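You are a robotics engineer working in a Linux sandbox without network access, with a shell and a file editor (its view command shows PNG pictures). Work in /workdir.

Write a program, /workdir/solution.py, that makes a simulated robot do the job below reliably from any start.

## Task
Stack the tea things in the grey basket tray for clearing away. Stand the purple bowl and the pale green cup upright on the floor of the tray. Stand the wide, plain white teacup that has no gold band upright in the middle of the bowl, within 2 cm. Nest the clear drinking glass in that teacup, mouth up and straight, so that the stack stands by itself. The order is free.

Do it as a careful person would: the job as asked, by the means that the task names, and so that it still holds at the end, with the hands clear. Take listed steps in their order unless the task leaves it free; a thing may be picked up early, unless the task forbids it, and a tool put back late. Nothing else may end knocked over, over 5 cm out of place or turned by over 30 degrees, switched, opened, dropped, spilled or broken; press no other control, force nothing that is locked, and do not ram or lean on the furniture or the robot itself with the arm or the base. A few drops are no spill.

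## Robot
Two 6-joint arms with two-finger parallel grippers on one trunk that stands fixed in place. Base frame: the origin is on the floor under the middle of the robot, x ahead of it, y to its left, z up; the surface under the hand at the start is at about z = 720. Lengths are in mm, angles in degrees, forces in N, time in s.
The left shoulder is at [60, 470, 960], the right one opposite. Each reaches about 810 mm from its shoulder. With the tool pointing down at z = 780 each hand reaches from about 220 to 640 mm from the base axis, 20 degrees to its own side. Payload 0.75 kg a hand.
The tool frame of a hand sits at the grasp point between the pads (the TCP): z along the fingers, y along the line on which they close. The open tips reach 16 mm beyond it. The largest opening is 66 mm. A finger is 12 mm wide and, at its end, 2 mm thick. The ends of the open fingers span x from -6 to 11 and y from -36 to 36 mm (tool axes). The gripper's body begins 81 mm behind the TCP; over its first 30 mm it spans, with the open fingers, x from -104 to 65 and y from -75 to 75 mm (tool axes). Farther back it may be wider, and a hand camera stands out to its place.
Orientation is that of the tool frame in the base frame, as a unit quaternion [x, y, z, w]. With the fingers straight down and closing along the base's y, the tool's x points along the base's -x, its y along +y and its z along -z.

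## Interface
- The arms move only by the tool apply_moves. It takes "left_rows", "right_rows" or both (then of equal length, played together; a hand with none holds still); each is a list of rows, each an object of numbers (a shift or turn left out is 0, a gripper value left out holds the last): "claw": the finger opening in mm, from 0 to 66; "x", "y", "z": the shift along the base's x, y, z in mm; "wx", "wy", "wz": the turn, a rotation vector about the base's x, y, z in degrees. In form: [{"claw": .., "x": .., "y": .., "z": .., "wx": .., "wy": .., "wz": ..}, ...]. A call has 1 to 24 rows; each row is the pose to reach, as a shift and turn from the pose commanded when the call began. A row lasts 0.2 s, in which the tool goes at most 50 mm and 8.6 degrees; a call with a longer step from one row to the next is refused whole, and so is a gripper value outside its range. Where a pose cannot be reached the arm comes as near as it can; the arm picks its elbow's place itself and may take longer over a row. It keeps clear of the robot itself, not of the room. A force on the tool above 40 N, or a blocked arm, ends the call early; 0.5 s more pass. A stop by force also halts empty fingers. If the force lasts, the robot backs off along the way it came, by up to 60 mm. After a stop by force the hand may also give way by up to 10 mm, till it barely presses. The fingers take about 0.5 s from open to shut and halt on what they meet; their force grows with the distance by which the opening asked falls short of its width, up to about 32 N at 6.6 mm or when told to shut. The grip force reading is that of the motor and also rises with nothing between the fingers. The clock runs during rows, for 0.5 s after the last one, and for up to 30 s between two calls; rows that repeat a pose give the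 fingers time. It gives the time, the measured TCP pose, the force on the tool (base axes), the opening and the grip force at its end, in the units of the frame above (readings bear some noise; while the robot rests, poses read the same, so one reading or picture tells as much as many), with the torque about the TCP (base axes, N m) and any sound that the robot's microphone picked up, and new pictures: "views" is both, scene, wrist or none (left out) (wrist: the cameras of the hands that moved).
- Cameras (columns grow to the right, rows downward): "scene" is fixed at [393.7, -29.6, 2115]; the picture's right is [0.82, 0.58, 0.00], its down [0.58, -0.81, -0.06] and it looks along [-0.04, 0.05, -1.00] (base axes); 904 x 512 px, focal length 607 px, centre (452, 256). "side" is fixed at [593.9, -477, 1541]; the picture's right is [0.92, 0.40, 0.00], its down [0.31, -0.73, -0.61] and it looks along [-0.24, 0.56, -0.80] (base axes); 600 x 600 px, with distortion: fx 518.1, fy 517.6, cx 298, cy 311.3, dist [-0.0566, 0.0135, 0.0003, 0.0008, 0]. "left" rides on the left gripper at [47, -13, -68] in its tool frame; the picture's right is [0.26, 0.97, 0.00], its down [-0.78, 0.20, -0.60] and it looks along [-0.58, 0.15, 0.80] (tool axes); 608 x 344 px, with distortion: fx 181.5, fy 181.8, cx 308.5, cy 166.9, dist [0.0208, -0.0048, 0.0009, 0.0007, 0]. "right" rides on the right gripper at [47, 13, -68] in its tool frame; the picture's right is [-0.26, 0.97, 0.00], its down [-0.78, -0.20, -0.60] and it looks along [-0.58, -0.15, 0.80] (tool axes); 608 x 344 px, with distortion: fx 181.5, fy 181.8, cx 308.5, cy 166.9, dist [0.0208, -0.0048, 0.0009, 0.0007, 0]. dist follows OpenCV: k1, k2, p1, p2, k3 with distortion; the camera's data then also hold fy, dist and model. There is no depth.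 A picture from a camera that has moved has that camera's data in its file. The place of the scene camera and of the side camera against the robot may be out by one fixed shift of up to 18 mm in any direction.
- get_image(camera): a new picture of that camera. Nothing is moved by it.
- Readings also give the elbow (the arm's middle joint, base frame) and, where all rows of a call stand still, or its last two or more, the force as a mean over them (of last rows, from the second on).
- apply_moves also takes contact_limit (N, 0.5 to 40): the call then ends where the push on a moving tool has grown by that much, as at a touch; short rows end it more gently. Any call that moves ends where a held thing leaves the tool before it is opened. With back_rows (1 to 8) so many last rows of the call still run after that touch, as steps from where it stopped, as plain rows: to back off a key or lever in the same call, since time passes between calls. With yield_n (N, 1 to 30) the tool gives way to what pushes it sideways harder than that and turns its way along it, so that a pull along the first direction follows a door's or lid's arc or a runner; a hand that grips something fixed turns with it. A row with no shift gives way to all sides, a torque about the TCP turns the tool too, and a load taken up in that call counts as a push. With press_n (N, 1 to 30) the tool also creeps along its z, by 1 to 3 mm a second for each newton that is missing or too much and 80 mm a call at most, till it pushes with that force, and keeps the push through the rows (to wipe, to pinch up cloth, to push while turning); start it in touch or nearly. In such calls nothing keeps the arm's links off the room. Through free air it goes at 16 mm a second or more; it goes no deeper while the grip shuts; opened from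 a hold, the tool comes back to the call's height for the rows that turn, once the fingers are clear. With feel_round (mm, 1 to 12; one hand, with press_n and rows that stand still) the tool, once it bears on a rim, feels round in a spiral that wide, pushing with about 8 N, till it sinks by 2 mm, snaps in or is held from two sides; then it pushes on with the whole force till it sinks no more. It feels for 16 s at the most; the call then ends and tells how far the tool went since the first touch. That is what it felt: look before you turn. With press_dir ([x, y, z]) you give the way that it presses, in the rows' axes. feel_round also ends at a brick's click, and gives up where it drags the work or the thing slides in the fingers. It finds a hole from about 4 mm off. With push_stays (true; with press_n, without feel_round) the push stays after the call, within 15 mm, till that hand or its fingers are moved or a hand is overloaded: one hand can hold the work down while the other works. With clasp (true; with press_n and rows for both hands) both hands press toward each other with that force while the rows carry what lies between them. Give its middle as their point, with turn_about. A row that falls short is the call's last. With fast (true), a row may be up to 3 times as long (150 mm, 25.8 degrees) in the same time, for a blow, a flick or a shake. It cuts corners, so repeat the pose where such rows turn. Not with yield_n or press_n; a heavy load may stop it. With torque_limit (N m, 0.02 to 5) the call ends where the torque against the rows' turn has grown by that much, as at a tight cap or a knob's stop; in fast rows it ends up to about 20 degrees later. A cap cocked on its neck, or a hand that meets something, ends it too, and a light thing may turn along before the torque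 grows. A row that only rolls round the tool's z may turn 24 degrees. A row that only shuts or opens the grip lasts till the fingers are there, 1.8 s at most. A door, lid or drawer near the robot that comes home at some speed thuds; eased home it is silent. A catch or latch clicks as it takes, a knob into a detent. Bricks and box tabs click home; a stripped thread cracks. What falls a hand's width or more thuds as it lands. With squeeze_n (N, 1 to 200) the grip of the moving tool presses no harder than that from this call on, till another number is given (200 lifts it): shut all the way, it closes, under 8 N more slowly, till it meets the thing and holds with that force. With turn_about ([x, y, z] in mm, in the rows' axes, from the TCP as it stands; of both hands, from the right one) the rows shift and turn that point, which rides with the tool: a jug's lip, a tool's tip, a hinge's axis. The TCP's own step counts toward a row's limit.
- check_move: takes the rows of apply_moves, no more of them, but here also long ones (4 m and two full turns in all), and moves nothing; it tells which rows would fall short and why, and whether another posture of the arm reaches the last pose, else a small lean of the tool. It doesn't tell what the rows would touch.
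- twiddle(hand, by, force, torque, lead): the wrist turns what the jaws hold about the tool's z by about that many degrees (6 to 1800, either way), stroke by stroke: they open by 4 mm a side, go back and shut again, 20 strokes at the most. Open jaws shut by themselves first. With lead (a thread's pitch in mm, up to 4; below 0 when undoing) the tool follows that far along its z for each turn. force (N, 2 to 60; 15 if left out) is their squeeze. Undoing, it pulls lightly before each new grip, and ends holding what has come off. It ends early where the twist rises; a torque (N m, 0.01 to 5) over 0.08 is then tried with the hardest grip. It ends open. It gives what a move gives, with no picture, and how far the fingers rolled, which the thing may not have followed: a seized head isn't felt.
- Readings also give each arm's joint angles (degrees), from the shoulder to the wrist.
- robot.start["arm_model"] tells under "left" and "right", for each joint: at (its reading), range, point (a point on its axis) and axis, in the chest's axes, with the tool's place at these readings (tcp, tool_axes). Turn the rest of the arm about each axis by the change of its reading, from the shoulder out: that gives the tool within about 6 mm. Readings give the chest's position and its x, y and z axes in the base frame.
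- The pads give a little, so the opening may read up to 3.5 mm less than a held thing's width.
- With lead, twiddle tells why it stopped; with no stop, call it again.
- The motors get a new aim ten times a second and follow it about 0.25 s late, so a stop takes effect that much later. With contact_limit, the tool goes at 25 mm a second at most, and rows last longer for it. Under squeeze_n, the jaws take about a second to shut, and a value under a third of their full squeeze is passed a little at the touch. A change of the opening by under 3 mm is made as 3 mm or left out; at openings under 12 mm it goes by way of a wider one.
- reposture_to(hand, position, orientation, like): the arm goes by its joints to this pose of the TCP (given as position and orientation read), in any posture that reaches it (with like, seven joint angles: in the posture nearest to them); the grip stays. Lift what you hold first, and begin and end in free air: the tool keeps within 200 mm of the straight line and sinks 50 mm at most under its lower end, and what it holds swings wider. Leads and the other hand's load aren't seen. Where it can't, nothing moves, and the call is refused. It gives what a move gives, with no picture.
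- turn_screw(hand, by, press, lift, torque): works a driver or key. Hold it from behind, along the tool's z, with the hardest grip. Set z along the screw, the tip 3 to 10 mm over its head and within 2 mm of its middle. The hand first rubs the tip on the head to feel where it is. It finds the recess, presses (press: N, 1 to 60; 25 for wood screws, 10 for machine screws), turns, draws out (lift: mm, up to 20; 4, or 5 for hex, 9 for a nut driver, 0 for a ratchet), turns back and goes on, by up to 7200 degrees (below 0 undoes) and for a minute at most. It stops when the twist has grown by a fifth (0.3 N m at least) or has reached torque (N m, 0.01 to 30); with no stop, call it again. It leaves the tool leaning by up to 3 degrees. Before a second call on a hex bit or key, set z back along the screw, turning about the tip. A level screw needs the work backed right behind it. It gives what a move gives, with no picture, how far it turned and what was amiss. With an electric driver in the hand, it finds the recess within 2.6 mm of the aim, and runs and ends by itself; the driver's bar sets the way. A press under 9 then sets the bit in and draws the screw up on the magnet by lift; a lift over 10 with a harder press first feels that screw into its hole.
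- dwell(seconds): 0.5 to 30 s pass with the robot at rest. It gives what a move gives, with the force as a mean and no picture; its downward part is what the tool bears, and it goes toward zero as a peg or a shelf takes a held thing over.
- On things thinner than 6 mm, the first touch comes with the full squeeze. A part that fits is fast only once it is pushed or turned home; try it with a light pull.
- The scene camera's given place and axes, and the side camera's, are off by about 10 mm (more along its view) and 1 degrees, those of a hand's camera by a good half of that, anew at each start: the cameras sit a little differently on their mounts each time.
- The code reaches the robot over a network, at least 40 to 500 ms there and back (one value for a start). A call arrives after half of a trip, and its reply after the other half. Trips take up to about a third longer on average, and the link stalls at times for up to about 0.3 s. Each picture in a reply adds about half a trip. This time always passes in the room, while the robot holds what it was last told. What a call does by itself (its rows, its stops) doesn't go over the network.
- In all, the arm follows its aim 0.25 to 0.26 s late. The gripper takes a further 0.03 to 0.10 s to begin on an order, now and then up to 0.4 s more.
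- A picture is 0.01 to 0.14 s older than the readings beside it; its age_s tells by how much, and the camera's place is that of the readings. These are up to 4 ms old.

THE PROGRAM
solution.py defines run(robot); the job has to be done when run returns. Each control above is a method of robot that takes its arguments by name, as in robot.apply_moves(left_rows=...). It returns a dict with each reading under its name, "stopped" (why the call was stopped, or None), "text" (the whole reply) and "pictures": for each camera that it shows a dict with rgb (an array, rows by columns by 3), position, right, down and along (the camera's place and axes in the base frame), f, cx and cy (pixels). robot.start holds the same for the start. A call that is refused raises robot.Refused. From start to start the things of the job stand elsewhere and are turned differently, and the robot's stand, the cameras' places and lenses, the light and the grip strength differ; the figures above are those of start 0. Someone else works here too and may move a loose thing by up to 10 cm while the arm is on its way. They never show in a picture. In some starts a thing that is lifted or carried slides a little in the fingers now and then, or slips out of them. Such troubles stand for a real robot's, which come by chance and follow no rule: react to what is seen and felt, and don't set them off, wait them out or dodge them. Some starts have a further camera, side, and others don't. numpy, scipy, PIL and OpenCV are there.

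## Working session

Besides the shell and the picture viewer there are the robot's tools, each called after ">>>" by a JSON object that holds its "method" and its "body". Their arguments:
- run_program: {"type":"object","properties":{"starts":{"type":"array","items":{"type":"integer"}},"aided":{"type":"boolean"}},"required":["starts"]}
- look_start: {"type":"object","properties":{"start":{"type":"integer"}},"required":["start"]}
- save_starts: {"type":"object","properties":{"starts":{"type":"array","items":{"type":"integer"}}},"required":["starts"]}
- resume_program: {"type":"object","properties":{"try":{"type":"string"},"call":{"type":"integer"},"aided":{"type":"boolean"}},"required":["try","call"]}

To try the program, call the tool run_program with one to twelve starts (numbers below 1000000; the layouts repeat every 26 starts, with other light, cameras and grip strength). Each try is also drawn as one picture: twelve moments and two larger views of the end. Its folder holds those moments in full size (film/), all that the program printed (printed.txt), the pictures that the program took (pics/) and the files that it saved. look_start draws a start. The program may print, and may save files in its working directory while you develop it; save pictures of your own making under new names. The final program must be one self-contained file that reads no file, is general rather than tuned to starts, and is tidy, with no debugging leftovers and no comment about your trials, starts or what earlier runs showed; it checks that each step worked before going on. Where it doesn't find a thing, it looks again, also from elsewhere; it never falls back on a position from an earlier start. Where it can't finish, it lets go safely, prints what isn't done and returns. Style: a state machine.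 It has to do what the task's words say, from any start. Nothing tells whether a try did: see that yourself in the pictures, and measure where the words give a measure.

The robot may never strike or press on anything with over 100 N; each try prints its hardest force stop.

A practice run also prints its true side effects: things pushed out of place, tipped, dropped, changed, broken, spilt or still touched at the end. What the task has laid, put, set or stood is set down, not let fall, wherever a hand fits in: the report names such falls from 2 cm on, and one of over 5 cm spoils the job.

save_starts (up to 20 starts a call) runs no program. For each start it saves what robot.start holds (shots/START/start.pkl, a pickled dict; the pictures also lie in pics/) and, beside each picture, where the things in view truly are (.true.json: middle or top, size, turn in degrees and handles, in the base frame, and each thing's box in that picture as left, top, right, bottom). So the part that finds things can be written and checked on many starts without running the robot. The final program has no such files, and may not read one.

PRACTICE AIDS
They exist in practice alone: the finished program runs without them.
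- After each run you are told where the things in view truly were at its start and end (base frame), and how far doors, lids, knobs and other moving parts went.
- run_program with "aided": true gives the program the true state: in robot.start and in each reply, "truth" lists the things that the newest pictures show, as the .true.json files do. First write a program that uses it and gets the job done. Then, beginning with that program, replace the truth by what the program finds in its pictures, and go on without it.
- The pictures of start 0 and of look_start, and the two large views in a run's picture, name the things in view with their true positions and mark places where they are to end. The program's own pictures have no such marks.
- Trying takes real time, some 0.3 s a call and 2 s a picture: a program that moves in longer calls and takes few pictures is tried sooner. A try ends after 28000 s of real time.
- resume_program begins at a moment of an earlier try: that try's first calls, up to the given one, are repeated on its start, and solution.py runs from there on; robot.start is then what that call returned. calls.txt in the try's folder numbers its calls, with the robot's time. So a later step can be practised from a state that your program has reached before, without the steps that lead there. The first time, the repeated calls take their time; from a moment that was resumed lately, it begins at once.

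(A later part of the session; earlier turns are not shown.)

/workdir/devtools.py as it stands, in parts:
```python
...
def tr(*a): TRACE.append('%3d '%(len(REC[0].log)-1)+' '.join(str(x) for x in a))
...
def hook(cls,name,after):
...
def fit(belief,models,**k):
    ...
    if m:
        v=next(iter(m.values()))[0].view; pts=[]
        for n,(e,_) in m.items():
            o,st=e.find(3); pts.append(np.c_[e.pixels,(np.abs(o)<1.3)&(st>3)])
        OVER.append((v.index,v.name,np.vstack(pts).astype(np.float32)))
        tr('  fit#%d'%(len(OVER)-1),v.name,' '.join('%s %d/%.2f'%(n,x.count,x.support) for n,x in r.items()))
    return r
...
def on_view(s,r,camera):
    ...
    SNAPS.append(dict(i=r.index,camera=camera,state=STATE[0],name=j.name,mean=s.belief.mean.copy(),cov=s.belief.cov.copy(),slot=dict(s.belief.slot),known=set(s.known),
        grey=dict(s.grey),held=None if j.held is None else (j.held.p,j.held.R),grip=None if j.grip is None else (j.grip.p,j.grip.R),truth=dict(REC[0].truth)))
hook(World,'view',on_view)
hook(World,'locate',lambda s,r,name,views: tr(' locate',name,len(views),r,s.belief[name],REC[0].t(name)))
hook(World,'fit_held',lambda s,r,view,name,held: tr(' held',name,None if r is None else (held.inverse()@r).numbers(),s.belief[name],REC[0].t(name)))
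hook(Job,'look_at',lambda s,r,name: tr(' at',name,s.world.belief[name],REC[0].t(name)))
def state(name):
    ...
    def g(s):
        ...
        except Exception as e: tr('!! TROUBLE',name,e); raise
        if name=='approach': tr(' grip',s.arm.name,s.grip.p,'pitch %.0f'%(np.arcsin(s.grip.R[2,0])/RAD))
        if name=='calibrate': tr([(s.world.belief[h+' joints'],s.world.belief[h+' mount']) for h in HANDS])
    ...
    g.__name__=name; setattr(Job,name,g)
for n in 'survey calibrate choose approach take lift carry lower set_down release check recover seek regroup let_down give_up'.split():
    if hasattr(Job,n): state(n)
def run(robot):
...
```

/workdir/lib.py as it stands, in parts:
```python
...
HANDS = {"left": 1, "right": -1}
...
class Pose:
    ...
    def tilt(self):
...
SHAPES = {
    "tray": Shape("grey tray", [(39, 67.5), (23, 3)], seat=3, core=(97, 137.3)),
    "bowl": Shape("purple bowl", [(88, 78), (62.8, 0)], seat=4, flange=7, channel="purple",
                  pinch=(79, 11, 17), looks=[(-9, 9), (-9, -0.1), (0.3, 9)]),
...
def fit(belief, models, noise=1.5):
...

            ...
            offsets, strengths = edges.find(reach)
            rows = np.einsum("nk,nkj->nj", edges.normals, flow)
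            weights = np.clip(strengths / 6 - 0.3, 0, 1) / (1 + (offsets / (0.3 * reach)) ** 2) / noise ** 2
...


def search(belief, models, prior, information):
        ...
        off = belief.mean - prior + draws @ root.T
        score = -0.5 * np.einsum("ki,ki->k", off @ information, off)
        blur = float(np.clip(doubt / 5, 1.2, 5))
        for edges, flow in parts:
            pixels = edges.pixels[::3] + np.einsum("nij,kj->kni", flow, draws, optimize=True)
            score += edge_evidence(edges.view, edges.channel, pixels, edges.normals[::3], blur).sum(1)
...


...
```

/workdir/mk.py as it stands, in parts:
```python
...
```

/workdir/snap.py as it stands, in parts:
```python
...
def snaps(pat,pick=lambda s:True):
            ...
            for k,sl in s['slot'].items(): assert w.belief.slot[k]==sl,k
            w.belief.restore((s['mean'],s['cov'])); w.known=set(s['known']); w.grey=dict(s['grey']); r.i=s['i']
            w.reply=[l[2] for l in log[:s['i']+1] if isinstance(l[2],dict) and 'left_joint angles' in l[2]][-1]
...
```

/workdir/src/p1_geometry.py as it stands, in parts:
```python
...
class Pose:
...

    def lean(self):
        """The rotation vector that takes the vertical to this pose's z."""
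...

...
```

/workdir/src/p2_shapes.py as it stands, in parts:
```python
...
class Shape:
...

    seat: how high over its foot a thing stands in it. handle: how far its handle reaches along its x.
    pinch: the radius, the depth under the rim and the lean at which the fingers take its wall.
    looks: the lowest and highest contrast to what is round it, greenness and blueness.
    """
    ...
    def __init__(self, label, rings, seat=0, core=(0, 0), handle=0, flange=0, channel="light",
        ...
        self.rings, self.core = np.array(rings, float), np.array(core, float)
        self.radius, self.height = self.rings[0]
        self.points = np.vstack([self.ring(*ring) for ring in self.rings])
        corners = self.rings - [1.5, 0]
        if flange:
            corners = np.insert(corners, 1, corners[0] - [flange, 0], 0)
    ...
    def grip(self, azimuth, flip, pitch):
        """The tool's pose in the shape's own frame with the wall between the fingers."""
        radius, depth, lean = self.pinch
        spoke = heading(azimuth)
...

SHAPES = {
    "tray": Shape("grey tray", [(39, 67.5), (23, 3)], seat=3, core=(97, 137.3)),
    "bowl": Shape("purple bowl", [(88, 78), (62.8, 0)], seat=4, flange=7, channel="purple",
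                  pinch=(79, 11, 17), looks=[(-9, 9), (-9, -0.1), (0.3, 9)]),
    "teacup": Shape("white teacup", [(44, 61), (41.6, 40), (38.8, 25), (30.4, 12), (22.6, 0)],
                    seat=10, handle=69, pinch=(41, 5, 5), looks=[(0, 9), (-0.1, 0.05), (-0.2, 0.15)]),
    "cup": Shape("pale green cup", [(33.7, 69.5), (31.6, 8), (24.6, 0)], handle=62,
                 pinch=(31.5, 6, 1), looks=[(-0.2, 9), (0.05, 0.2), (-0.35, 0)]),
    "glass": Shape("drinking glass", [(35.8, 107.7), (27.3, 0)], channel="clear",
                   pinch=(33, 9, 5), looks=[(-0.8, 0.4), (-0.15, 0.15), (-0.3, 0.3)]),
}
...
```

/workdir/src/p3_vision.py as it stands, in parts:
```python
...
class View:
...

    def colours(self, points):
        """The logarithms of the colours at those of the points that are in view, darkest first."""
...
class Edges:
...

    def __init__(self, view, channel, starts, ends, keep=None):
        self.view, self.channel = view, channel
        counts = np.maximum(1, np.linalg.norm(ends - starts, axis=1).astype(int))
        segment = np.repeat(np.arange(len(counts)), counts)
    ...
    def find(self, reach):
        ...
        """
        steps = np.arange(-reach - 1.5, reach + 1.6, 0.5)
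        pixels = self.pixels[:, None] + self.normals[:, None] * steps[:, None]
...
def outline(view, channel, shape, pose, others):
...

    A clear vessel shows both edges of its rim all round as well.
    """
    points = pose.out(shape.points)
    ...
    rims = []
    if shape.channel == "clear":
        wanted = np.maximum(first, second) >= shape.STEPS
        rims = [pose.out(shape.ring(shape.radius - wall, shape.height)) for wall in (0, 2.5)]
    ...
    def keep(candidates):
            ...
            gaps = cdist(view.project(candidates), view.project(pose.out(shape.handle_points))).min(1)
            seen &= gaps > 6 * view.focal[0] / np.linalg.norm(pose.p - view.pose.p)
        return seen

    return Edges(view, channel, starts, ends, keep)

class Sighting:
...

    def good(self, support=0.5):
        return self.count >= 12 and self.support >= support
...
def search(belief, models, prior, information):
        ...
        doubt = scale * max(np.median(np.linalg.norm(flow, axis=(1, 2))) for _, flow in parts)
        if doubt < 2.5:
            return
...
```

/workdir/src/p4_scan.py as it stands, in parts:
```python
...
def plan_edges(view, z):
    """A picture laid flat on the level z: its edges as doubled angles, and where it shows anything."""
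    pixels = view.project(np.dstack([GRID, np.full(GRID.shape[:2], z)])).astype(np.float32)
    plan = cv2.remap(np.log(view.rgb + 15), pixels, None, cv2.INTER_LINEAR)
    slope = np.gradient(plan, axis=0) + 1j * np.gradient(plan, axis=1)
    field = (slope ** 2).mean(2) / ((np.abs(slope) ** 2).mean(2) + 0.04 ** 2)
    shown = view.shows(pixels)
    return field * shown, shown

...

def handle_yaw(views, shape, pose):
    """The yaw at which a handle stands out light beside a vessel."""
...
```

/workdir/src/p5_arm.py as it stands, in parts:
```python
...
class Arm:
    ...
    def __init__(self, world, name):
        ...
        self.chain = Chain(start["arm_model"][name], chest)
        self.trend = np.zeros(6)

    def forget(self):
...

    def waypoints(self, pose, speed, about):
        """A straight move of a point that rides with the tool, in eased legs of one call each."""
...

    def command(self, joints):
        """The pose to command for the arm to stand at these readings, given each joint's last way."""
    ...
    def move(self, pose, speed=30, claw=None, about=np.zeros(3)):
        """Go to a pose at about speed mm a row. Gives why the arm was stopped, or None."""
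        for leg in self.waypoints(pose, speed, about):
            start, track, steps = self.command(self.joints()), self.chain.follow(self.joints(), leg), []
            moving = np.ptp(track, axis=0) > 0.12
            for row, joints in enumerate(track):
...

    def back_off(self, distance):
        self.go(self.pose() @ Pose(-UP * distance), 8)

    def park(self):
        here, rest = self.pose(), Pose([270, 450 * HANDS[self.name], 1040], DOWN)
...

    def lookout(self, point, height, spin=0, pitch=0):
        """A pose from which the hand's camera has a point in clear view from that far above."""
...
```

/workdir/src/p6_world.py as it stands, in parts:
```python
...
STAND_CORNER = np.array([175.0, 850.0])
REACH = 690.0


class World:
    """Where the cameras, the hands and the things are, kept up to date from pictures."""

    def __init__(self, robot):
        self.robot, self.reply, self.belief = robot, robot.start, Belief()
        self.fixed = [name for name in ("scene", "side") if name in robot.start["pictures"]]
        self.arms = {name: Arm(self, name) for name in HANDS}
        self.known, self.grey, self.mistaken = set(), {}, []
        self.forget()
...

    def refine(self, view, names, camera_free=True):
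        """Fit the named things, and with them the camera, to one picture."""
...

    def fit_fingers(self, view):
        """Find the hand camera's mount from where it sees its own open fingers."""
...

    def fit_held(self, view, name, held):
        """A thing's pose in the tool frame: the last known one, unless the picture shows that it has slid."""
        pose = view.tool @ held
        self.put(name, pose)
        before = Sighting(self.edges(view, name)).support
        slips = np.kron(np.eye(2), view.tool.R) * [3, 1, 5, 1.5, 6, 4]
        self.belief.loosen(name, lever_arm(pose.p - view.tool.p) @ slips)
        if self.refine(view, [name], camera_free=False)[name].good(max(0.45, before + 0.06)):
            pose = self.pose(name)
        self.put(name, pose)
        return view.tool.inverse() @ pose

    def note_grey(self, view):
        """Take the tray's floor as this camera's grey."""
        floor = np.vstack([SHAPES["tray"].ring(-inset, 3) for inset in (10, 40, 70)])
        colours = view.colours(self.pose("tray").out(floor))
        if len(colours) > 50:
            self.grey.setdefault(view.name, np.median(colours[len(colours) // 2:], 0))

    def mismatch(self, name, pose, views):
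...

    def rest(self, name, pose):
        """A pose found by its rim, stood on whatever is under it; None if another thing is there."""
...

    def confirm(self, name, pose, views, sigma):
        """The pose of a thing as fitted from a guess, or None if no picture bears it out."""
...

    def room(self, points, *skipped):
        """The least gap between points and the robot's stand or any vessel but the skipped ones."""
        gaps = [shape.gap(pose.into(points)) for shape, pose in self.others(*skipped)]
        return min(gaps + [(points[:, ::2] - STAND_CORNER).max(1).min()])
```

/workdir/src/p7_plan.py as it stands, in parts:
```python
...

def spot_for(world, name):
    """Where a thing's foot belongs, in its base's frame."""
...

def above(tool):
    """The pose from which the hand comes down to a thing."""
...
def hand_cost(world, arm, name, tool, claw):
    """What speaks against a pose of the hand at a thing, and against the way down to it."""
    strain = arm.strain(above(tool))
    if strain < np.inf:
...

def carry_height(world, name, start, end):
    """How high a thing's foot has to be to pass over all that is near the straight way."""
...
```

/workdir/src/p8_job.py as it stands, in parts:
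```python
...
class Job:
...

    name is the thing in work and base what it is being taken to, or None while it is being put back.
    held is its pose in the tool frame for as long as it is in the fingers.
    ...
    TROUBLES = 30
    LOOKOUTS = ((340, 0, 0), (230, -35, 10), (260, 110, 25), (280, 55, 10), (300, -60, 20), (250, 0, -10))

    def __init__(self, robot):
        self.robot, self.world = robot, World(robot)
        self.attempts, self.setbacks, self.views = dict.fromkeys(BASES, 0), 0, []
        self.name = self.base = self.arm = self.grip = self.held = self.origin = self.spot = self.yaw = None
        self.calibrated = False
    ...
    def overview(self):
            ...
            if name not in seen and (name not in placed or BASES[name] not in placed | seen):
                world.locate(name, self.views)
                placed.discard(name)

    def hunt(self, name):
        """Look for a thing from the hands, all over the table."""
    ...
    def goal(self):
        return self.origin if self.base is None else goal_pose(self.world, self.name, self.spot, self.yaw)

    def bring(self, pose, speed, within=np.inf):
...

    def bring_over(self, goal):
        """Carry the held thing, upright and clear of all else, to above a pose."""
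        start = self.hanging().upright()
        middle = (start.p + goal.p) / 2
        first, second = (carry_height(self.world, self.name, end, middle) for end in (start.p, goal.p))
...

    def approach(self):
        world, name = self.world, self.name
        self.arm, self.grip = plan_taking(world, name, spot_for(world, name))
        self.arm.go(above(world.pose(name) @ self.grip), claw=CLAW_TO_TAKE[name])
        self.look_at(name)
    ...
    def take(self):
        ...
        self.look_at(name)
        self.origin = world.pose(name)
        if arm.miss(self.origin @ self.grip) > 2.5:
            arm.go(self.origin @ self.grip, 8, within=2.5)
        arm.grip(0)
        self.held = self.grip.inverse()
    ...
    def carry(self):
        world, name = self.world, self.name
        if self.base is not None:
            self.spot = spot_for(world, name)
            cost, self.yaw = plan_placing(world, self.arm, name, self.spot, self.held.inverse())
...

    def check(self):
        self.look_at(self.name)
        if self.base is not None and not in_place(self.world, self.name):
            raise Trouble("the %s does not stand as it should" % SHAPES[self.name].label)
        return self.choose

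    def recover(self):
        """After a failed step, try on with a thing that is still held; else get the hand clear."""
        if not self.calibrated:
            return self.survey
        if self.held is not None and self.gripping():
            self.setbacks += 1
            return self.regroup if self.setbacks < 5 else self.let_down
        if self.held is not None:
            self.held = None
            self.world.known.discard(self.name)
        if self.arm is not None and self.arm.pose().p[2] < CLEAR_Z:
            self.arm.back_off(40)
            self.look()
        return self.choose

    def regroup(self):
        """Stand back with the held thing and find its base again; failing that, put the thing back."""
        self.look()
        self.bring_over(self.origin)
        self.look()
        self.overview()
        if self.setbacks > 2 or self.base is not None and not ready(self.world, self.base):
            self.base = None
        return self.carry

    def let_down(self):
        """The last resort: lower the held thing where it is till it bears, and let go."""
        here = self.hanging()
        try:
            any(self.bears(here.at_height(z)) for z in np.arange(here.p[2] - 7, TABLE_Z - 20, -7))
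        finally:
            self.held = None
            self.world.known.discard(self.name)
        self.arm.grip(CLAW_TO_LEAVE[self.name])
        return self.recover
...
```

View /workdir/v/a.png

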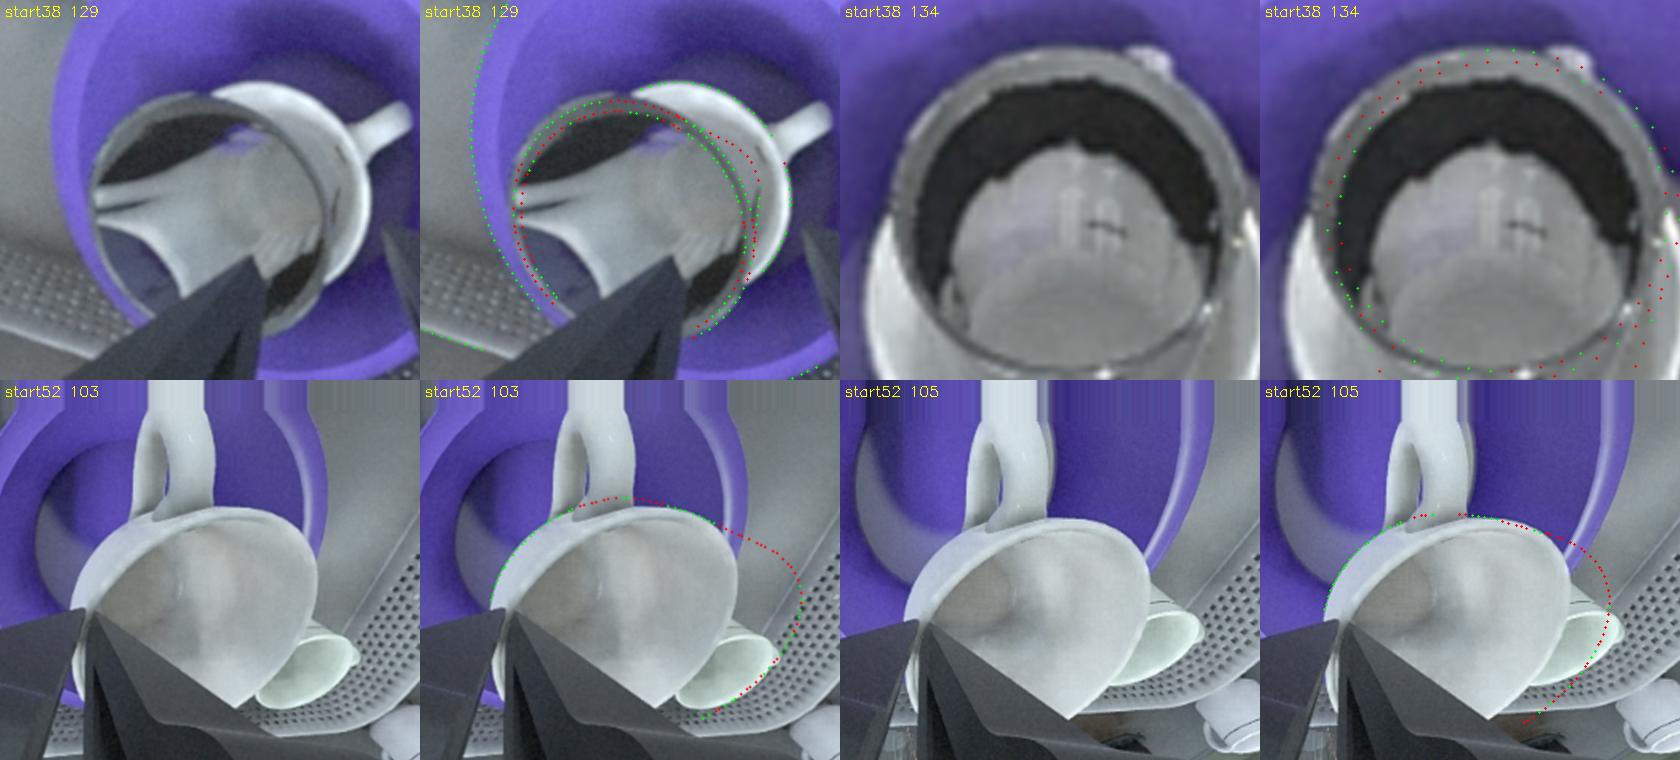

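```bash
cd /workdir && python3 mk.py devtools.py && cat > f2.py <<'E'
from snap import *
import sys,time
def mkfit(reaches,stop,both=False):
    def search(belief, models, prior, information):
        random = np.random.default_rng(0); root = np.linalg.cholesky(belief.cov); scale = 1.2
        while True:
            parts = [(edges, flow[::3] @ root) for edges, flow in models().values() if len(flow)]
            if not parts: return
            doubt = scale * max(np.median(np.linalg.norm(flow, axis=(1, 2))) for _, flow in parts)
            if doubt < stop: return
            flows = np.vstack([flow.reshape(-1, len(prior)) for _, flow in parts])
            _, sizes, ways = np.linalg.svd(flows, full_matrices=False)
            ways = ways[sizes > 1e-2 * sizes[0]]
            draws = scale * random.standard_normal((1500, len(ways))) @ ways
            draws[0] = 0
            off = belief.mean - prior + draws @ root.T
            score = -0.5 * np.einsum("ki,ki->k", off @ information, off)
            blur = float(np.clip(doubt / 5, 1.2, 5))
            for edges, flow in parts:
                pixels = edges.pixels[::3] + np.einsum("nij,kj->kni", flow, draws, optimize=True)
                score += edge_evidence(edges.view, edges.channel, pixels, edges.normals[::3], blur).sum(1)
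            belief.mean += root @ draws[np.argmax(score)]
            scale *= 0.55
    def fit(belief, models, noise=1.5):
        prior, information = belief.mean.copy(), np.linalg.inv(belief.cov)
        search(belief, models, prior, information); found=belief.mean.copy(); res=[]
        for start,rs in reaches:
            belief.mean=(found if start else prior).copy()
            for reach in rs:
                normal, pull = information.copy(), information @ (prior - belief.mean)
                for edges, flow in models().values():
                    offsets, strengths = edges.find(reach)
                    rows = np.einsum("nk,nkj->nj", edges.normals, flow)
                    weights = np.clip(strengths / 6 - 0.3, 0, 1) / (1 + (offsets / (0.3 * reach)) ** 2) / noise ** 2
                    normal += rows.T @ (rows * weights[:, None]); pull += rows.T @ (weights * offsets)
                belief.mean += np.linalg.solve(normal, pull)
            sg={name: Sighting(edges) for name, (edges, _) in models().items()}
            off=belief.mean-prior
            res.append((sum(x.count*x.support for x in sg.values())-off@information@off,belief.mean.copy(),normal,sg))
        _,belief.mean,normal,sg=max(res,key=lambda r:r[0]); models()
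        cov = np.linalg.inv(normal); belief.cov = (cov + cov.T) / 2
        return sg
    return fit
V={'cur':mkfit([(1,(7,5,3,2,2))],2.5),'short':mkfit([(1,(3,2,2,2,2))],2.5),'fine':mkfit([(1,(3,2,2,2))],1.2),'both':mkfit([(1,(7,5,3,2,2)),(1,(3,2,2,2))],1.5)}
out={}
for s,w,v in snaps('01[45]',lambda s:s['name']=='glass' and s['state'] in('approach','take','check') and s['camera'] in HANDS):
    t=truepose(s,'glass')
    if np.linalg.norm((w.pose('glass').p-t.p)[:2])>20: continue
    w.loosen('glass',3); saved=w.belief.save(); row=[]
    names=[n for n in SHAPES if n in w.known and np.linalg.norm((w.pose(n).p-v.tool.p)[:2])<330]
    for k,f in V.items():
        S.fit=f; w.belief.restore(saved); sg=w.refine(v,names)
        row.append([sg['glass'].support,w.pose('glass').tilt(),np.linalg.norm((w.pose('glass').p-w.pose('teacup').p-t.p+truepose(s,'teacup').p)[:2]) if s['state']=='check' else 0])
    out.setdefault(s['state'],[]).append(row)
for k,r in out.items():
    r=np.array(r); print(k,len(r))
    for j,n in enumerate(V): print('  %6s sup mean %.2f p10 %.2f min %.2f  tilt %.1f max %.1f  err %.1f max %.1f'%(n,r[:,j,0].mean(),np.percentile(r[:,j,0],10),r[:,j,0].min(),r[:,j,1].mean(),r[:,j,1].max(),r[:,j,2].mean(),r[:,j,2].max()))
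E
time python3 f2.py
```

```text
approach 71
     cur sup mean 0.73 p10 0.66 min 0.60  tilt 0.1 max 0.2  err 0.0 max 0.0
   short sup mean 0.73 p10 0.66 min 0.59  tilt 0.1 max 0.2  err 0.0 max 0.0
    fine sup mean 0.74 p10 0.67 min 0.58  tilt 0.1 max 0.2  err 0.0 max 0.0
    both sup mean 0.74 p10 0.68 min 0.59  tilt 0.1 max 0.2  err 0.0 max 0.0
take 23
     cur sup mean 0.72 p10 0.67 min 0.65  tilt 0.1 max 0.2  err 0.0 max 0.0
   short sup mean 0.72 p10 0.67 min 0.63  tilt 0.1 max 0.2  err 0.0 max 0.0
    fine sup mean 0.73 p10 0.68 min 0.65  tilt 0.1 max 0.2  err 0.0 max 0.0
    both sup mean 0.73 p10 0.68 min 0.65  tilt 0.1 max 0.2  err 0.0 max 0.0
check 22
     cur sup mean 0.67 p10 0.61 min 0.54  tilt 1.0 max 3.1  err 3.1 max 7.2
   short sup mean 0.68 p10 0.63 min 0.54  tilt 0.9 max 1.9  err 2.8 max 5.6
    fine sup mean 0.68 p10 0.62 min 0.57  tilt 0.9 max 1.8  err 2.8 max 5.4
    both sup mean 0.69 p10 0.63 min 0.57  tilt 0.9 max 2.5  err 2.8 max 6.8
real	1m32.999s
user	2m57.126s
sys	0m1.641s
```

```bash
cd /workdir && python3 - <<'E'
def edit(p,*pairs):
    s=open(p).read()
    for a,b in pairs:
        if isinstance(a,tuple):
            i=s.index(a[0]); j=s.index(a[1],i) if a[1] else len(s); s=s[:i]+b+s[j:]
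        else:
            assert s.count(a)==1,(p,a,s.count(a)); s=s.replace(a,b)
    open(p,'w').write(s)
open('ed.py','w').write('''def edit(p,*pairs):
    s=open(p).read()
    for a,b in pairs:
        if isinstance(a,tuple):
            i=s.index(a[0]); j=s.index(a[1],i) if a[1] else len(s); s=s[:i]+b+s[j:]
        else:
            assert s.count(a)==1,(p,a,s.count(a)); s=s.replace(a,b)
    open(p,'w').write(s)
''')
edit('src/p1_geometry.py',
('''    def lean(self):''','''    def rates(self):
        """The shift and the turn that go with each of this pose's numbers, as columns."""
        numbers = self.numbers()
        return np.transpose([self.error_to(Pose.of(numbers + step / 10)) * 10 for step in np.eye(6)])

    def lean(self):'''))
edit('src/p2_shapes.py',
('''    pinch: the radius, the depth under the rim and the lean at which the fingers take its wall.
''','''    pinch: the radius and the lean of its wall at the rim, and how deep the fingers take it.
'''),
('''        self.radius, self.height = self.rings[0]
''','''        self.radius, self.height = self.rings[0]
        self.clear = channel == "clear"
        self.least_support = 0.42 if self.clear else 0.5
'''),
(('        radius, depth, lean = self.pinch','SHAPES = {'),'''        radius, lean, depth = self.pinch
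        spoke = heading(azimuth)
        axes = turn(np.cross(UP, spoke) * lean) @ turn(UP * (azimuth - 90 * flip)) @ DOWN @ turn([0, pitch, 0])
        rim = Pose(spoke * radius + UP * self.height, axes)
        return rim @ Pose([-FINGER_MIDDLE, 0, depth * (1 - abs(pitch) / 60)])


'''),
('pinch=(79, 11, 17)','pinch=(82.4, 17, 18)'),('pinch=(41, 5, 5)','pinch=(42, 8, 18)'),
('pinch=(31.5, 6, 1)','pinch=(31.7, 1, 18)'),('pinch=(33, 9, 5)','pinch=(34, 4.5, 22)'))
edit('src/p3_vision.py',
('''    def __init__(self, view, channel, starts, ends, keep=None):
        self.view, self.channel = view, channel
''','''    def __init__(self, view, channel, starts, ends, keep=None, reach=np.inf):
        self.view, self.channel, self.reach = view, channel, reach
'''),
('''        steps = np.arange(-reach - 1.5''','''        reach = min(reach, self.reach)
        steps = np.arange(-reach - 1.5'''),
('''    A clear vessel shows both edges of its rim all round as well.
''','''    A clear vessel shows both edges of its rim all round as well; they are sought close by, to tell them apart.
'''),
('''    if shape.channel == "clear":
        wanted''','''    if shape.clear:
        wanted'''),
('return Edges(view, channel, starts, ends, keep)','return Edges(view, channel, starts, ends, keep, 3 if shape.clear else np.inf)'),
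('if doubt < 2.5:','if doubt < 1.8:'),
('def good(self, support=0.5):','def good(self, support):'),
('''    def colours(self''','''    def overlooks(self, points):
        """Which points the camera looks down on steeply enough to make out a rim."""
        rays = self.pose.p - points
        return np.linalg.norm(rays[..., :2], axis=-1) < 1.45 * rays[..., 2]

    def colours(self'''))
edit('src/p4_scan.py',
('''    pixels = view.project(np.dstack([GRID, np.full(GRID.shape[:2], z)])).astype(np.float32)
''','''    level = np.dstack([GRID, np.full(GRID.shape[:2], z)])
    pixels = view.project(level).astype(np.float32)
'''),
('shown = view.shows(pixels)\n','shown = view.shows(pixels) & view.overlooks(level)\n'),
(('def handle_yaw',None),'''def scan_fallen(views, shape, centre, count):
    """The likeliest poses of a vessel that lies on its side near a point, as (score, pose)."""
    shifts, found = np.array(list(product(range(-138, 139, 6), range(-138, 139, 6), [0])), float), []
    for tilt, way in product((58, 86), range(0, 360, 15)):
        axes = turn(heading(way) * tilt)
        points = shape.points @ axes.T
        pose = Pose(np.r_[centre[:2] - points[:, :2].mean(0), TABLE_Z - points[:, 2].min()], axes)
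        scores = np.zeros(len(shifts))
        for view in views:
            edges = outline(view, shape.channel, shape, pose, [])
            some = slice(None, None, len(edges.points) // 30 + 1)
            pixels = view.project(edges.points[some] + shifts[:, None])
            evidence = edge_evidence(view, shape.channel, pixels, edges.normals[some], 2) * view.shows(pixels)
            scores += evidence.sum(1) / (evidence.shape[1] + 3) / len(views)
        found.append((scores.max(), pose.shifted(shifts[np.argmax(scores)])))
    return sorted(found, key=lambda entry: -entry[0])[:count]


def with_handle(views, shape, pose):
    """A vessel's pose, spun about its axis to where a handle stands out light beside it."""
    options = [pose @ Pose(np.zeros(3), turn(UP * yaw)) for yaw in range(0, 360, 4)]
    points = np.array([option.out(shape.handle_points[1:-1]) for option in options])
    total, count = 0, 8
    for view in views:
        body = np.zeros_like(view.hidden)
        cv2.fillConvexPoly(body, cv2.convexHull(view.project(pose.out(shape.points)).astype(np.int32)), 1)
        pixels = view.project(points)
        aside = unit(np.gradient(pixels, axis=1))[..., ::-1] * [-1, 1] * 12 * view.scale(pose.p)
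        rails = np.array([pixels, pixels - aside, pixels + aside])
        free = view.shows(rails).all(0) & (view.sample(cv2.dilate(body, None), pixels) == 0)
        light = view.sample(view.channels["clear"], rails)
        total += (np.clip((light[0] - light[1:].max(0)) / 25, -0.3, 1) * free).sum(1)
        count += free.sum(1)
    return options[np.argmax(total / count - (points[..., 2].min(1) < TABLE_Z - 5))]
'''))
edit('src/p3_vision.py',
('''    def overlooks(self''','''    def scale(self, point):
        """Pixels for each mm at a point."""
        return self.focal[0] / np.linalg.norm(point - self.pose.p)

    def overlooks(self'''),
('seen &= gaps > 6 * view.focal[0] / np.linalg.norm(pose.p - view.pose.p)','seen &= gaps > 6 * view.scale(pose.p)'))
edit('src/p5_arm.py',
(('    def waypoints(self','    def command(self'),'''    def legs(self, pose, speed, about):
        """The joints along a move, in eased legs of one call each.

        A point that rides with the tool goes straight, unless that would stretch the arm out on the way.
        """
        now, goal = self.joints(), self.joints_for(pose)
        if goal is None:
            raise Trouble("a pose is out of the %s arm's reach" % self.name)
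        here, moves = self.chain.forward(now)
        start, end = here @ Pose(about), self.chain.forward(goal)[0] @ Pose(about)
        change = Pose(end.p - start.p, end.R @ start.R.T).numbers()
        spin = (goal - now)[[0, 5]] @ moves[5, [0, 5]]
        change[5] = spin + wrap(change[5] - spin)
        length = max(np.linalg.norm(change[:3]) / speed, np.linalg.norm(change[3:]) / min(6, speed / 2.5))
        count = int(1.5 * length / self.LONGEST_CALL) + 1
        eased = np.linspace(0, 1, max(2, int(1.5 * length / count) + 1) + 1)
        eased -= 0.5 * np.sin(2 * np.pi * eased) / (2 * np.pi)
        shares = np.concatenate([(leg + eased) / count for leg in range(count)])
        steps = [Pose.of(change * share) for share in shares]
        way = [Pose(start.p + step.p, step.R @ start.R) @ Pose(-about) for step in steps]
        track = self.chain.follow(now, way)
        if track[:, 2].min() < min(now[2], goal[2], 38) - 4 or np.abs(track[-1] - goal).max() > 3:
            track = now + np.outer(shares, goal - now)
        return np.split(track, count)

'''),
('''        for leg in self.waypoints(pose, speed, about):
            start, track, steps = self.command(self.joints()), self.chain.follow(self.joints(), leg), []
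''','''        for track in self.legs(pose, speed, about):
            start, steps = self.command(self.joints()), []
'''),
(('    def back_off(self','    def lookout(self'),'''    def withdraw(self, pose, speed):
        """Go to a pose, or as near to it as the arm gets without stretching out."""
        way = self.chain.shoulder - pose.out(self.chain.wrist)
        self.go(pose.shifted(unit(way) * max(0, np.linalg.norm(way) - 0.97 * self.chain.reach)), speed)

    def back_off(self, distance):
        self.withdraw(self.pose() @ Pose(-UP * distance), 8)

    def park(self):
        here, rest = self.pose(), Pose([270, 450 * HANDS[self.name], 1040], DOWN)
        if here.p[2] < CLEAR_Z - 10:
            self.withdraw(here.at_height(CLEAR_Z), 20)
        if np.linalg.norm(here.p - rest.p) > 60:
            self.go(rest)

'''))
edit('src/p6_world.py',
('self.known, self.grey, self.mistaken = set(), {}, []','self.known, self.grey, self.homes, self.mistaken = set(), {}, {}, []'),
('''    """Where the cameras, the hands and the things are, kept up to date from pictures."""
''','''    """Where the cameras, the hands and the things are, kept up to date from pictures.

    homes: where each thing stood when it was first taken up. mistaken: where things were sought in vain.
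    """
'''),
(('    def refine(self','    def fit_fingers'),'''    def refine(self, views, names, camera_free=True):
        """Fit the named things, and with them the cameras, to pictures. Gives a Sighting for each pair."""
        def models():
            parts = {}
            for view, name in product(views, names):
                camera, pose, edges = view.place(self.belief), self.pose(name), self.edges(view, name)
                flow = -edges.flow(view.pose.p) @ camera * camera_free
                telling = [1, 1, 1, 1, 1, SHAPES[name].core.any()]
                flow[..., self.belief.slot[name]] = edges.flow(pose.p) @ pose.rates() * telling
                parts[view, name] = edges, flow
            return parts

        return fit(self.belief, models)

    def observe(self, view, names):
        """Refine, leaving out each thing that does not lie on the edges. Gives the things confirmed."""
        names = [name for name in names if name in self.known]
        while names:
            saved = self.belief.save()
            sightings = self.refine([view], names)
            margins = {name: sighting.support - SHAPES[name].least_support
                       for (_, name), sighting in sightings.items() if sighting.count}
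            if min(margins.values(), default=0) >= 0:
                return {name for name in names if sightings[view, name].good(0)}
            self.belief.restore(saved)
            view.place(self.belief)
            names.remove(min(margins, key=margins.get))
        return set()

'''),
(('    def fit_held','    def note_grey'),'''    def fit_held(self, view, name, held):
        """A thing's pose in the tool frame: the last known one, unless the picture shows that it has slid."""
        best = view.tool @ held
        self.put(name, best)
        support = max(0.4, Sighting(self.edges(view, name)).support)
        slips = np.kron(np.eye(2), view.tool.R) * [3, 1, 4, 2, 6, 4]
        for slide in (0, 8, 16, 24):
            wanted = support + 0.06 + slide / 150
            if wanted < 1:
                pose = view.tool @ held.shifted(UP * slide)
                self.put(name, pose)
                self.belief.loosen(name, np.linalg.solve(pose.rates(), lever_arm(pose.p - view.tool.p) @ slips))
                sighting = self.refine([view], [name], camera_free=False)[view, name]
                if sighting.good(wanted):
                    best, support = self.pose(name), sighting.support
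        self.put(name, best)
        return view.tool.inverse() @ best

'''),
(('    def confirm(self','    def room(self'),'''    def try_guess(self, name, guess, views):
        """Fit a thing from a guess and keep nothing of it; gives how well it is borne out, and its pose."""
        saved, known = self.belief.save(), set(self.known)
        self.put(name, guess, doubt_of(guess))
        views = [view for view in views if view.overlooks(guess.p)]
        sightings = self.refine(views, [name]).values()
        pose, self.known = self.pose(name), known
        self.belief.restore(saved)
        for view in views:
            view.place(self.belief)
        weights = np.minimum([sighting.count for sighting in sightings], 50)
        support = weights @ [sighting.support for sighting in sightings] / (weights.sum() + 3)
        return support - self.misgiving(name, pose, views), pose

    def guesses(self, name, views):
        """Where a thing may be: upright anywhere within reach, or, once handled, as last seen or fallen."""
        shape, ranked = SHAPES[name], []
        for score, pose in scan(views, shape, 10):
            pose = self.rest(name, pose)
            if pose is not None and min(arm.distance(pose.p) for arm in self.arms.values()) < REACH:
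                ranked.append((score - self.misgiving(name, pose, views), pose))
        ranked.sort(key=lambda entry: -entry[0])
        yield from (pose for score, pose in ranked[:3] if score > 0.2)
        if name in self.homes:
            last = self.pose(name)
            if self.rest(name, last) is not None and last.p[2] < self.rest(name, last).p[2] + 8:
                yield last
            yield from (pose for _, pose in scan_fallen(views, shape, last.p, 5))

    def locate(self, name, views):
        """Search pictures for a thing. Where it is not found, all stays as it was."""
        shape, best = SHAPES[name], None
        wanted = shape.least_support + 0.05
        for guess in self.guesses(name, views):
            support, pose = self.try_guess(name, guess, views)
            if support > wanted:
                wanted, best = support, pose
            if wanted > shape.least_support + 0.3:
                break
        if best is not None:
            self.put(name, with_handle(views, shape, best) if shape.handle else best, doubt_of(best))
        return best is not None

'''),
('''    def rest(self, name, pose):''','''    def misgiving(self, name, pose, views):
        """What speaks against a thing's being at a place: its colours, and having been sought there in vain."""
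        in_vain = sum(np.linalg.norm(pose.p - place) < 15 for place in self.mistaken)
        return self.mismatch(name, pose, views) + 0.1 * in_vain

    def rest(self, name, pose):'''),
('''REACH = 690.0
''','''REACH = 690.0


def fallen(pose):
    return pose.tilt() > 25


def doubt_of(pose):
    """How far a pose that a search has given may be out."""
    return [6, 6, 5, 10, 10, 0] if fallen(pose) else [3, 3, 0, 0, 0, 1.5]
'''),
('''        """The least gap between points and the robot's stand or any vessel but the skipped ones."""''',
 '''        """The least gap between points and the table, the robot's stand or any vessel but the skipped ones."""'''),
('''return min(gaps + [(points[:, ::2] - STAND_CORNER).max(1).min()])''','''return min(gaps + [points[:, 2].min() - TABLE_Z, (points[:, ::2] - STAND_CORNER).max(1).min()])'''))
edit('src/p7_plan.py',
(('def spot_for(','def above('),'''def spot_for(world, name, base):
    """Where a thing's foot belongs, in its base's frame; without a base, that is where it first stood."""
    if base is None:
        return world.homes[name]
    return tray_spots(world)[name] if base == "tray" else UP * SHAPES[base].seat


def goal_pose(world, base, spot, yaw):
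    """Where a thing is to stand; in the bowl it goes a little off the middle, to give its handle room."""
    foot = spot if base is None else world.pose(base).out(spot)
    return Pose(foot - heading(yaw) * (6.0 if base == "bowl" else 0.0), turn(UP * yaw))


'''),
(('    strain = arm.strain(above(tool))','def carry_height'),'''    strain = 0.0
    for pose in (above(tool), tool @ Pose(-UP * 65), tool):
        strain += arm.strain(pose) / 3
        if strain == np.inf:
            return strain
    hand = tool.out(hand_points(claw))
    return strain + tightness(min(world.room(hand - tool.R[:, 2] * back, name) for back in (0, 25)))


def plan_placing(world, arm, name, goals, grip):
    """The cost and the yaw of the best of the goals for a thing that is held by this grip."""
    start, options = arm.joints_for(world.pose(name) @ grip), []
    for yaw, goal in goals.items():
        cost = hand_cost(world, arm, name, goal @ grip, CLAW_TO_LEAVE[name])
        if cost < np.inf and SHAPES[name].handle and not world.inside(goal.p, "bowl"):
            cost += tightness(world.room(goal.out(SHAPES[name].handle_points), name) - 5)
        if cost < np.inf and start is not None:
            cost += abs(arm.joints_for(goal @ grip)[5] - start[5]) / 100
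        options.append((cost, yaw))
    return min(options)


def plan_taking(world, name, goals):
    """The arm and the grip with which a thing is best taken up and set down at one of the goals."""
    shape, pose, claw = SHAPES[name], world.pose(name), CLAW_TO_TAKE[name]
    least, best = np.inf, None
    for pitch, arm, flip in product((0, -18, 18, -32, 32, -45, 45), world.arms.values(), (-1, 1)):
        extra = (pitch / 13) ** 2 + arm.distance(pose.p) / 100
        if extra >= least:
            continue
        grips = [shape.grip(azimuth, flip, pitch) for azimuth in ANGLES]
        costs = [extra + hand_cost(world, arm, name, pose @ grip, claw)
                 + tightness(shape.gap(grip.out(hand_points(claw)), wall=False), 20) for grip in grips]
        for index in np.argsort(costs)[:6:2]:
            if costs[index] < least:
                total = costs[index] + plan_placing(world, arm, name, goals, grips[index])[0]
                if total < least:
                    least, best = total, (arm, grips[index])
    if best is None:
        raise Trouble("no grip on the %s will do" % shape.label)
    return best


'''))
edit('src/p8_job.py',
('self.name = self.base = self.arm = self.grip = self.held = self.origin = self.spot = self.yaw = None','self.name = self.base = self.arm = self.grip = self.held = self.spot = self.yaw = None'),
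('''or None while it is being put back.''','''or None for its place on the table.'''),
('''                world.locate(name, self.views)
                placed.discard(name)
''','''                world.locate(name, self.views)
                placed.discard(name)
        self.views = []
'''),
('''        return self.origin if self.base is None else goal_pose(self.world, self.name, self.spot, self.yaw)
''','''        return goal_pose(self.world, self.base, self.spot, self.yaw)

    def goals(self):
        """Pick the spot for the thing; gives its pose there for each yaw."""
        self.spot = spot_for(self.world, self.name, self.base)
        return {yaw: goal_pose(self.world, self.base, self.spot, yaw) for yaw in ANGLES}
'''),
('''    def bring_over(self, goal):
        """Carry the held thing, upright and clear of all else, to above a pose."""
        start = self.hanging().upright()
''','''    def bring_over(self):
        """Settle on a goal, and carry the held thing to above it, upright and clear of all else."""
        cost, self.yaw = plan_placing(self.world, self.arm, self.name, self.goals(), self.held.inverse())
        if cost == np.inf:
            raise Trouble("there is no way to set the %s down" % SHAPES[self.name].label)
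        start, goal = self.hanging().upright(), self.goal()
'''),
('''        self.arm, self.grip = plan_taking(world, name, spot_for(world, name))
''','''        if fallen(world.pose(name)):
            self.base = None
        self.arm, self.grip = plan_taking(world, name, self.goals())
'''),
('''    def approach(self):
''','''    def approach(self):
        """Bring the open fingers to the thing's rim. One that has fallen is first stood up on the table."""
'''),
('''        self.origin = world.pose(name)
        if arm.miss(self.origin @ self.grip) > 2.5:
            arm.go(self.origin @ self.grip, 8, within=2.5)
''','''        world.homes.setdefault(name, world.pose(name).p)
        if arm.miss(world.pose(name) @ self.grip) > 2.5:
            arm.go(world.pose(name) @ self.grip, 8, within=2.5)
'''),
(('''        world, name = self.world, self.name
        if self.base is not None:
            self.spot''','''        if self.base is not None:
            self.look_at(self.base)'''),'''        self.bring_over()
'''),
(('    def check(self)','    def let_down'),'''    def check(self):
        self.look_at(self.name)
        if self.base is None:
            self.world.known.discard(self.name)
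        elif not in_place(self.world, self.name):
            raise Trouble("the %s does not stand as it should" % SHAPES[self.name].label)
        return self.choose

    def recover(self):
        """After a failed step, try on with a thing that is still held; else get the hand clear."""
        if not self.calibrated:
            return self.survey
        if self.held is not None and self.gripping():
            self.setbacks += 1
            return self.regroup if self.setbacks < 5 else self.let_down
        if self.held is not None:
            self.held = None
            self.world.known.discard(self.name)
        if self.arm is None or self.arm.parked():
            return self.choose
        self.arm.back_off(45)
        return self.choose if self.name in self.world.known else self.retrace

    def retrace(self):
        """Look closely round where a thing was last seen: it may have been moved, or have fallen."""
        world, self.views = self.world, []
        point = world.pose(self.name).at_height(TABLE_Z).p
        self.arm.rise()
        for place in self.CLOSE_LOOKOUTS:
            self.views.append(self.look_from(self.arm, point, *place))
            world.observe(self.views[-1], SHAPES)
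        return self.choose

    def regroup(self):
        """Stand back with the held thing and find its base again; failing that, put the thing back."""
        base, self.base = self.base, None
        self.look()
        self.bring_over()
        self.look()
        self.overview()
        if self.setbacks < 3 and ready(self.world, base):
            self.base = base
        return self.carry

'''),
('''(250, 0, -10))
''','''(250, 0, -10))
    CLOSE_LOOKOUTS = ((280, 45, 15), (280, -45, -5))
'''))
edit('src/p5_arm.py',
(('    def park(self)','    def lookout(self'),'''    def rise(self):
        if self.pose().p[2] < CLEAR_Z - 10:
            self.withdraw(self.pose().at_height(CLEAR_Z), 20)

    def parked(self):
        return np.linalg.norm(self.pose().p - self.rest.p) < 60

    def park(self):
        if not self.parked():
            self.rise()
            self.go(self.rest)

'''),
('''        self.trend = np.zeros(6)
''','''        self.rest = Pose([270, 450 * HANDS[name], 1040], DOWN)
        self.trend = np.zeros(6)
'''))
edit('devtools.py',
("' '.join('%s %d/%.2f'%(n,x.count,x.support) for n,x in r.items())","' '.join('%s %d/%.2f'%(n[1] if isinstance(n,tuple) else n,x.count,x.support) for n,x in r.items())"),
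("v=next(iter(m.values()))[0].view; pts=[]\n        for n,(e,_) in m.items():\n","v=next(iter(m.values()))[0].view; pts=[]\n        for n,(e,_) in m.items():\n            if e.view is not v: continue\n"),
("grey=dict(s.grey),","grey=dict(s.grey),homes=dict(s.homes),"),
("recover seek regroup","recover retrace seek regroup"),
("hook(World,'fit_held'","hook(World,'try_guess',lambda s,r,name,guess,views: tr('  guess',name,guess.numbers(),'-> %.2f'%r[0],r[1].numbers()))\nhook(World,'fit_held'"))
edit('snap.py',("w.grey=dict(s['grey']);","w.grey=dict(s['grey']); w.homes=dict(s.get('homes',{}));"))
E
python3 mk.py devtools.py && python3 -c "import solution" && cat > f3.py <<'E'
"""locate at the first overview, all candidates"""
from snap import *
import sys,time,itertools
for d in sorted(glob.glob('runs/%s*'%sys.argv[1])):
    views=[]; run=d.split('/')[-1]
    if 'start56' in run: continue
    for s,w,v in snaps(run):
        if s['run']!=run: break
        if s['state']=='calibrate' or s['state']=='choose': views.append(v); last=s
        elif s['state']=='approach': break
    w.known={'tray'}; t=time.time(); out=[]
    for v in views: v.place(w.belief)
    for n in ('bowl','teacup','cup','glass'):
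        tp=truepose(last,n); G=[w.try_guess(n,g,views) for g in w.guesses(n,views)]
        ok=w.locate(n,views); e=w.pose(n).numbers()-tp.numbers()
        out.append('%s %s%s'%(n,' '.join('%.2f%s'%(a,'*' if np.linalg.norm(p.p-tp.p)<15 else '') for a,p in G),' yaw %.0f'%wrap(e[5]) if SHAPES[n].handle else '')+('' if ok and np.linalg.norm(e[:2])<15 else ' FAIL'))
    print(run[4:],' | '.join(out),'%.0fs'%(time.time()-t),flush=True)
E
(OMP_NUM_THREADS=1 python3 f3.py 014 > f3a.txt 2>&1 & OMP_NUM_THREADS=1 python3 f3.py 015 > f3b.txt 2>&1; wait); cat f3a.txt f3b.txt
```

```text
start26 bowl 0.97* | teacup 0.88* 0.32 0.22 yaw -2 | cup 0.91* 0.26 yaw 2 | glass 0.59* 0.27 0.31 8s
start27 bowl 0.98* | teacup 0.90* 0.26 0.20 yaw -2 | cup 0.93* yaw -2 | glass 0.62* 0.46 0.22 8s
start28 bowl 0.98* | teacup 0.92* 0.29 0.19 yaw -2 | cup 0.92* yaw -2 | glass 0.60* 0.43 0.36 8s
start29 bowl 0.98* | teacup 0.92* 0.23 0.19 yaw -2 | cup 0.95* yaw 2 | glass 0.62* 0.30 0.07 9s
start30 bowl 0.95* | teacup 0.88* 0.17 0.23 yaw 2 | cup 0.91* yaw 2 | glass 0.69* 0.38 0.37 7s
start31 bowl 0.95* 0.03 | teacup 0.91* 0.30 0.23 yaw -2 | cup 0.93* 0.17 yaw 2 | glass 0.70* 0.20 8s
start32 bowl 0.90* | teacup 0.86* 0.30 0.44 yaw -2 | cup 0.92* yaw -2 | glass 0.60* 0.07 0.29 9s
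start33 bowl 0.98* | teacup 0.87* 0.29 0.21 yaw -2 | cup 0.87* yaw -6 | glass 0.69* 0.27 0.48 9s
start34 bowl 0.97* | teacup 0.93* 0.24 0.18 yaw -2 | cup 0.93* yaw -2 | glass 0.69* 0.26 7s
start35 bowl 0.98* | teacup 0.90* 0.29 0.17 yaw -2 | cup 0.95* yaw -2 | glass 0.63* -0.36 0.30 8s
start36 bowl 0.98* 0.00 | teacup 0.94* 0.23 0.23 yaw -2 | cup 0.91* yaw -2 | glass 0.65* 0.27 0.28 7s
start37 bowl 0.95* | teacup 0.88* 0.30 0.22 yaw -2 | cup 0.95* yaw -2 | glass 0.67* 0.21 0.37 8s
start38 bowl 0.98* 0.12 0.09 | teacup 0.90* 0.15 0.39 yaw -2 | cup 0.90* 0.10 yaw -2 | glass 0.56* 0.25 -0.43 9s
start52 bowl 0.97* | teacup 0.88* 0.33 0.35 yaw 2 | cup 0.92* 0.14 yaw 2 | glass 0.57* 0.41 0.34 7s
start53 bowl 0.96* | teacup 0.90* 0.40 0.25 yaw -2 | cup 0.89* yaw 2 | glass 0.58* 0.31 0.17 7s
start54 bowl 0.91* | teacup 0.90* 0.38 0.21 yaw -2 | cup 0.92* yaw -2 | glass 0.65* 0.16 0.46 8s
start55 bowl 0.81* 0.03 | teacup 0.80* 0.21 0.18 yaw 2 | cup 0.90* yaw -2 | glass 0.63* 0.29 0.15 8s
start57 bowl 0.96* | teacup 0.90* 0.36 0.60 yaw -2 | cup 0.88* 0.25 yaw -2 | glass 0.73* 0.45 0.32 7s
start58 bowl 0.94* | teacup 0.86* 0.25 0.26 yaw -2 | cup 0.86* yaw -2 | glass 0.63* 0.27 -0.19 8s
start59 bowl 0.98* | teacup 0.85* 0.35 0.33 yaw -2 | cup 0.91* yaw -2 | glass 0.62* 0.44 0.33 6s
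start60 bowl 0.91* 0.32 | teacup 0.90* 0.29 0.48 yaw -2 | cup 0.95* 0.31 0.27 yaw -2 | glass 0.66* 0.50 0.29 8s
start61 bowl 0.89* 0.10 | teacup 0.93* 0.32 0.21 yaw -2 | cup 0.91* 0.40 yaw -2 | glass 0.69* 0.34 0.40 7s
start62 bowl 0.97* | teacup 0.93* 0.31 0.21 yaw -2 | cup 0.85* yaw -2 | glass 0.65* 0.33 0.18 7s
```

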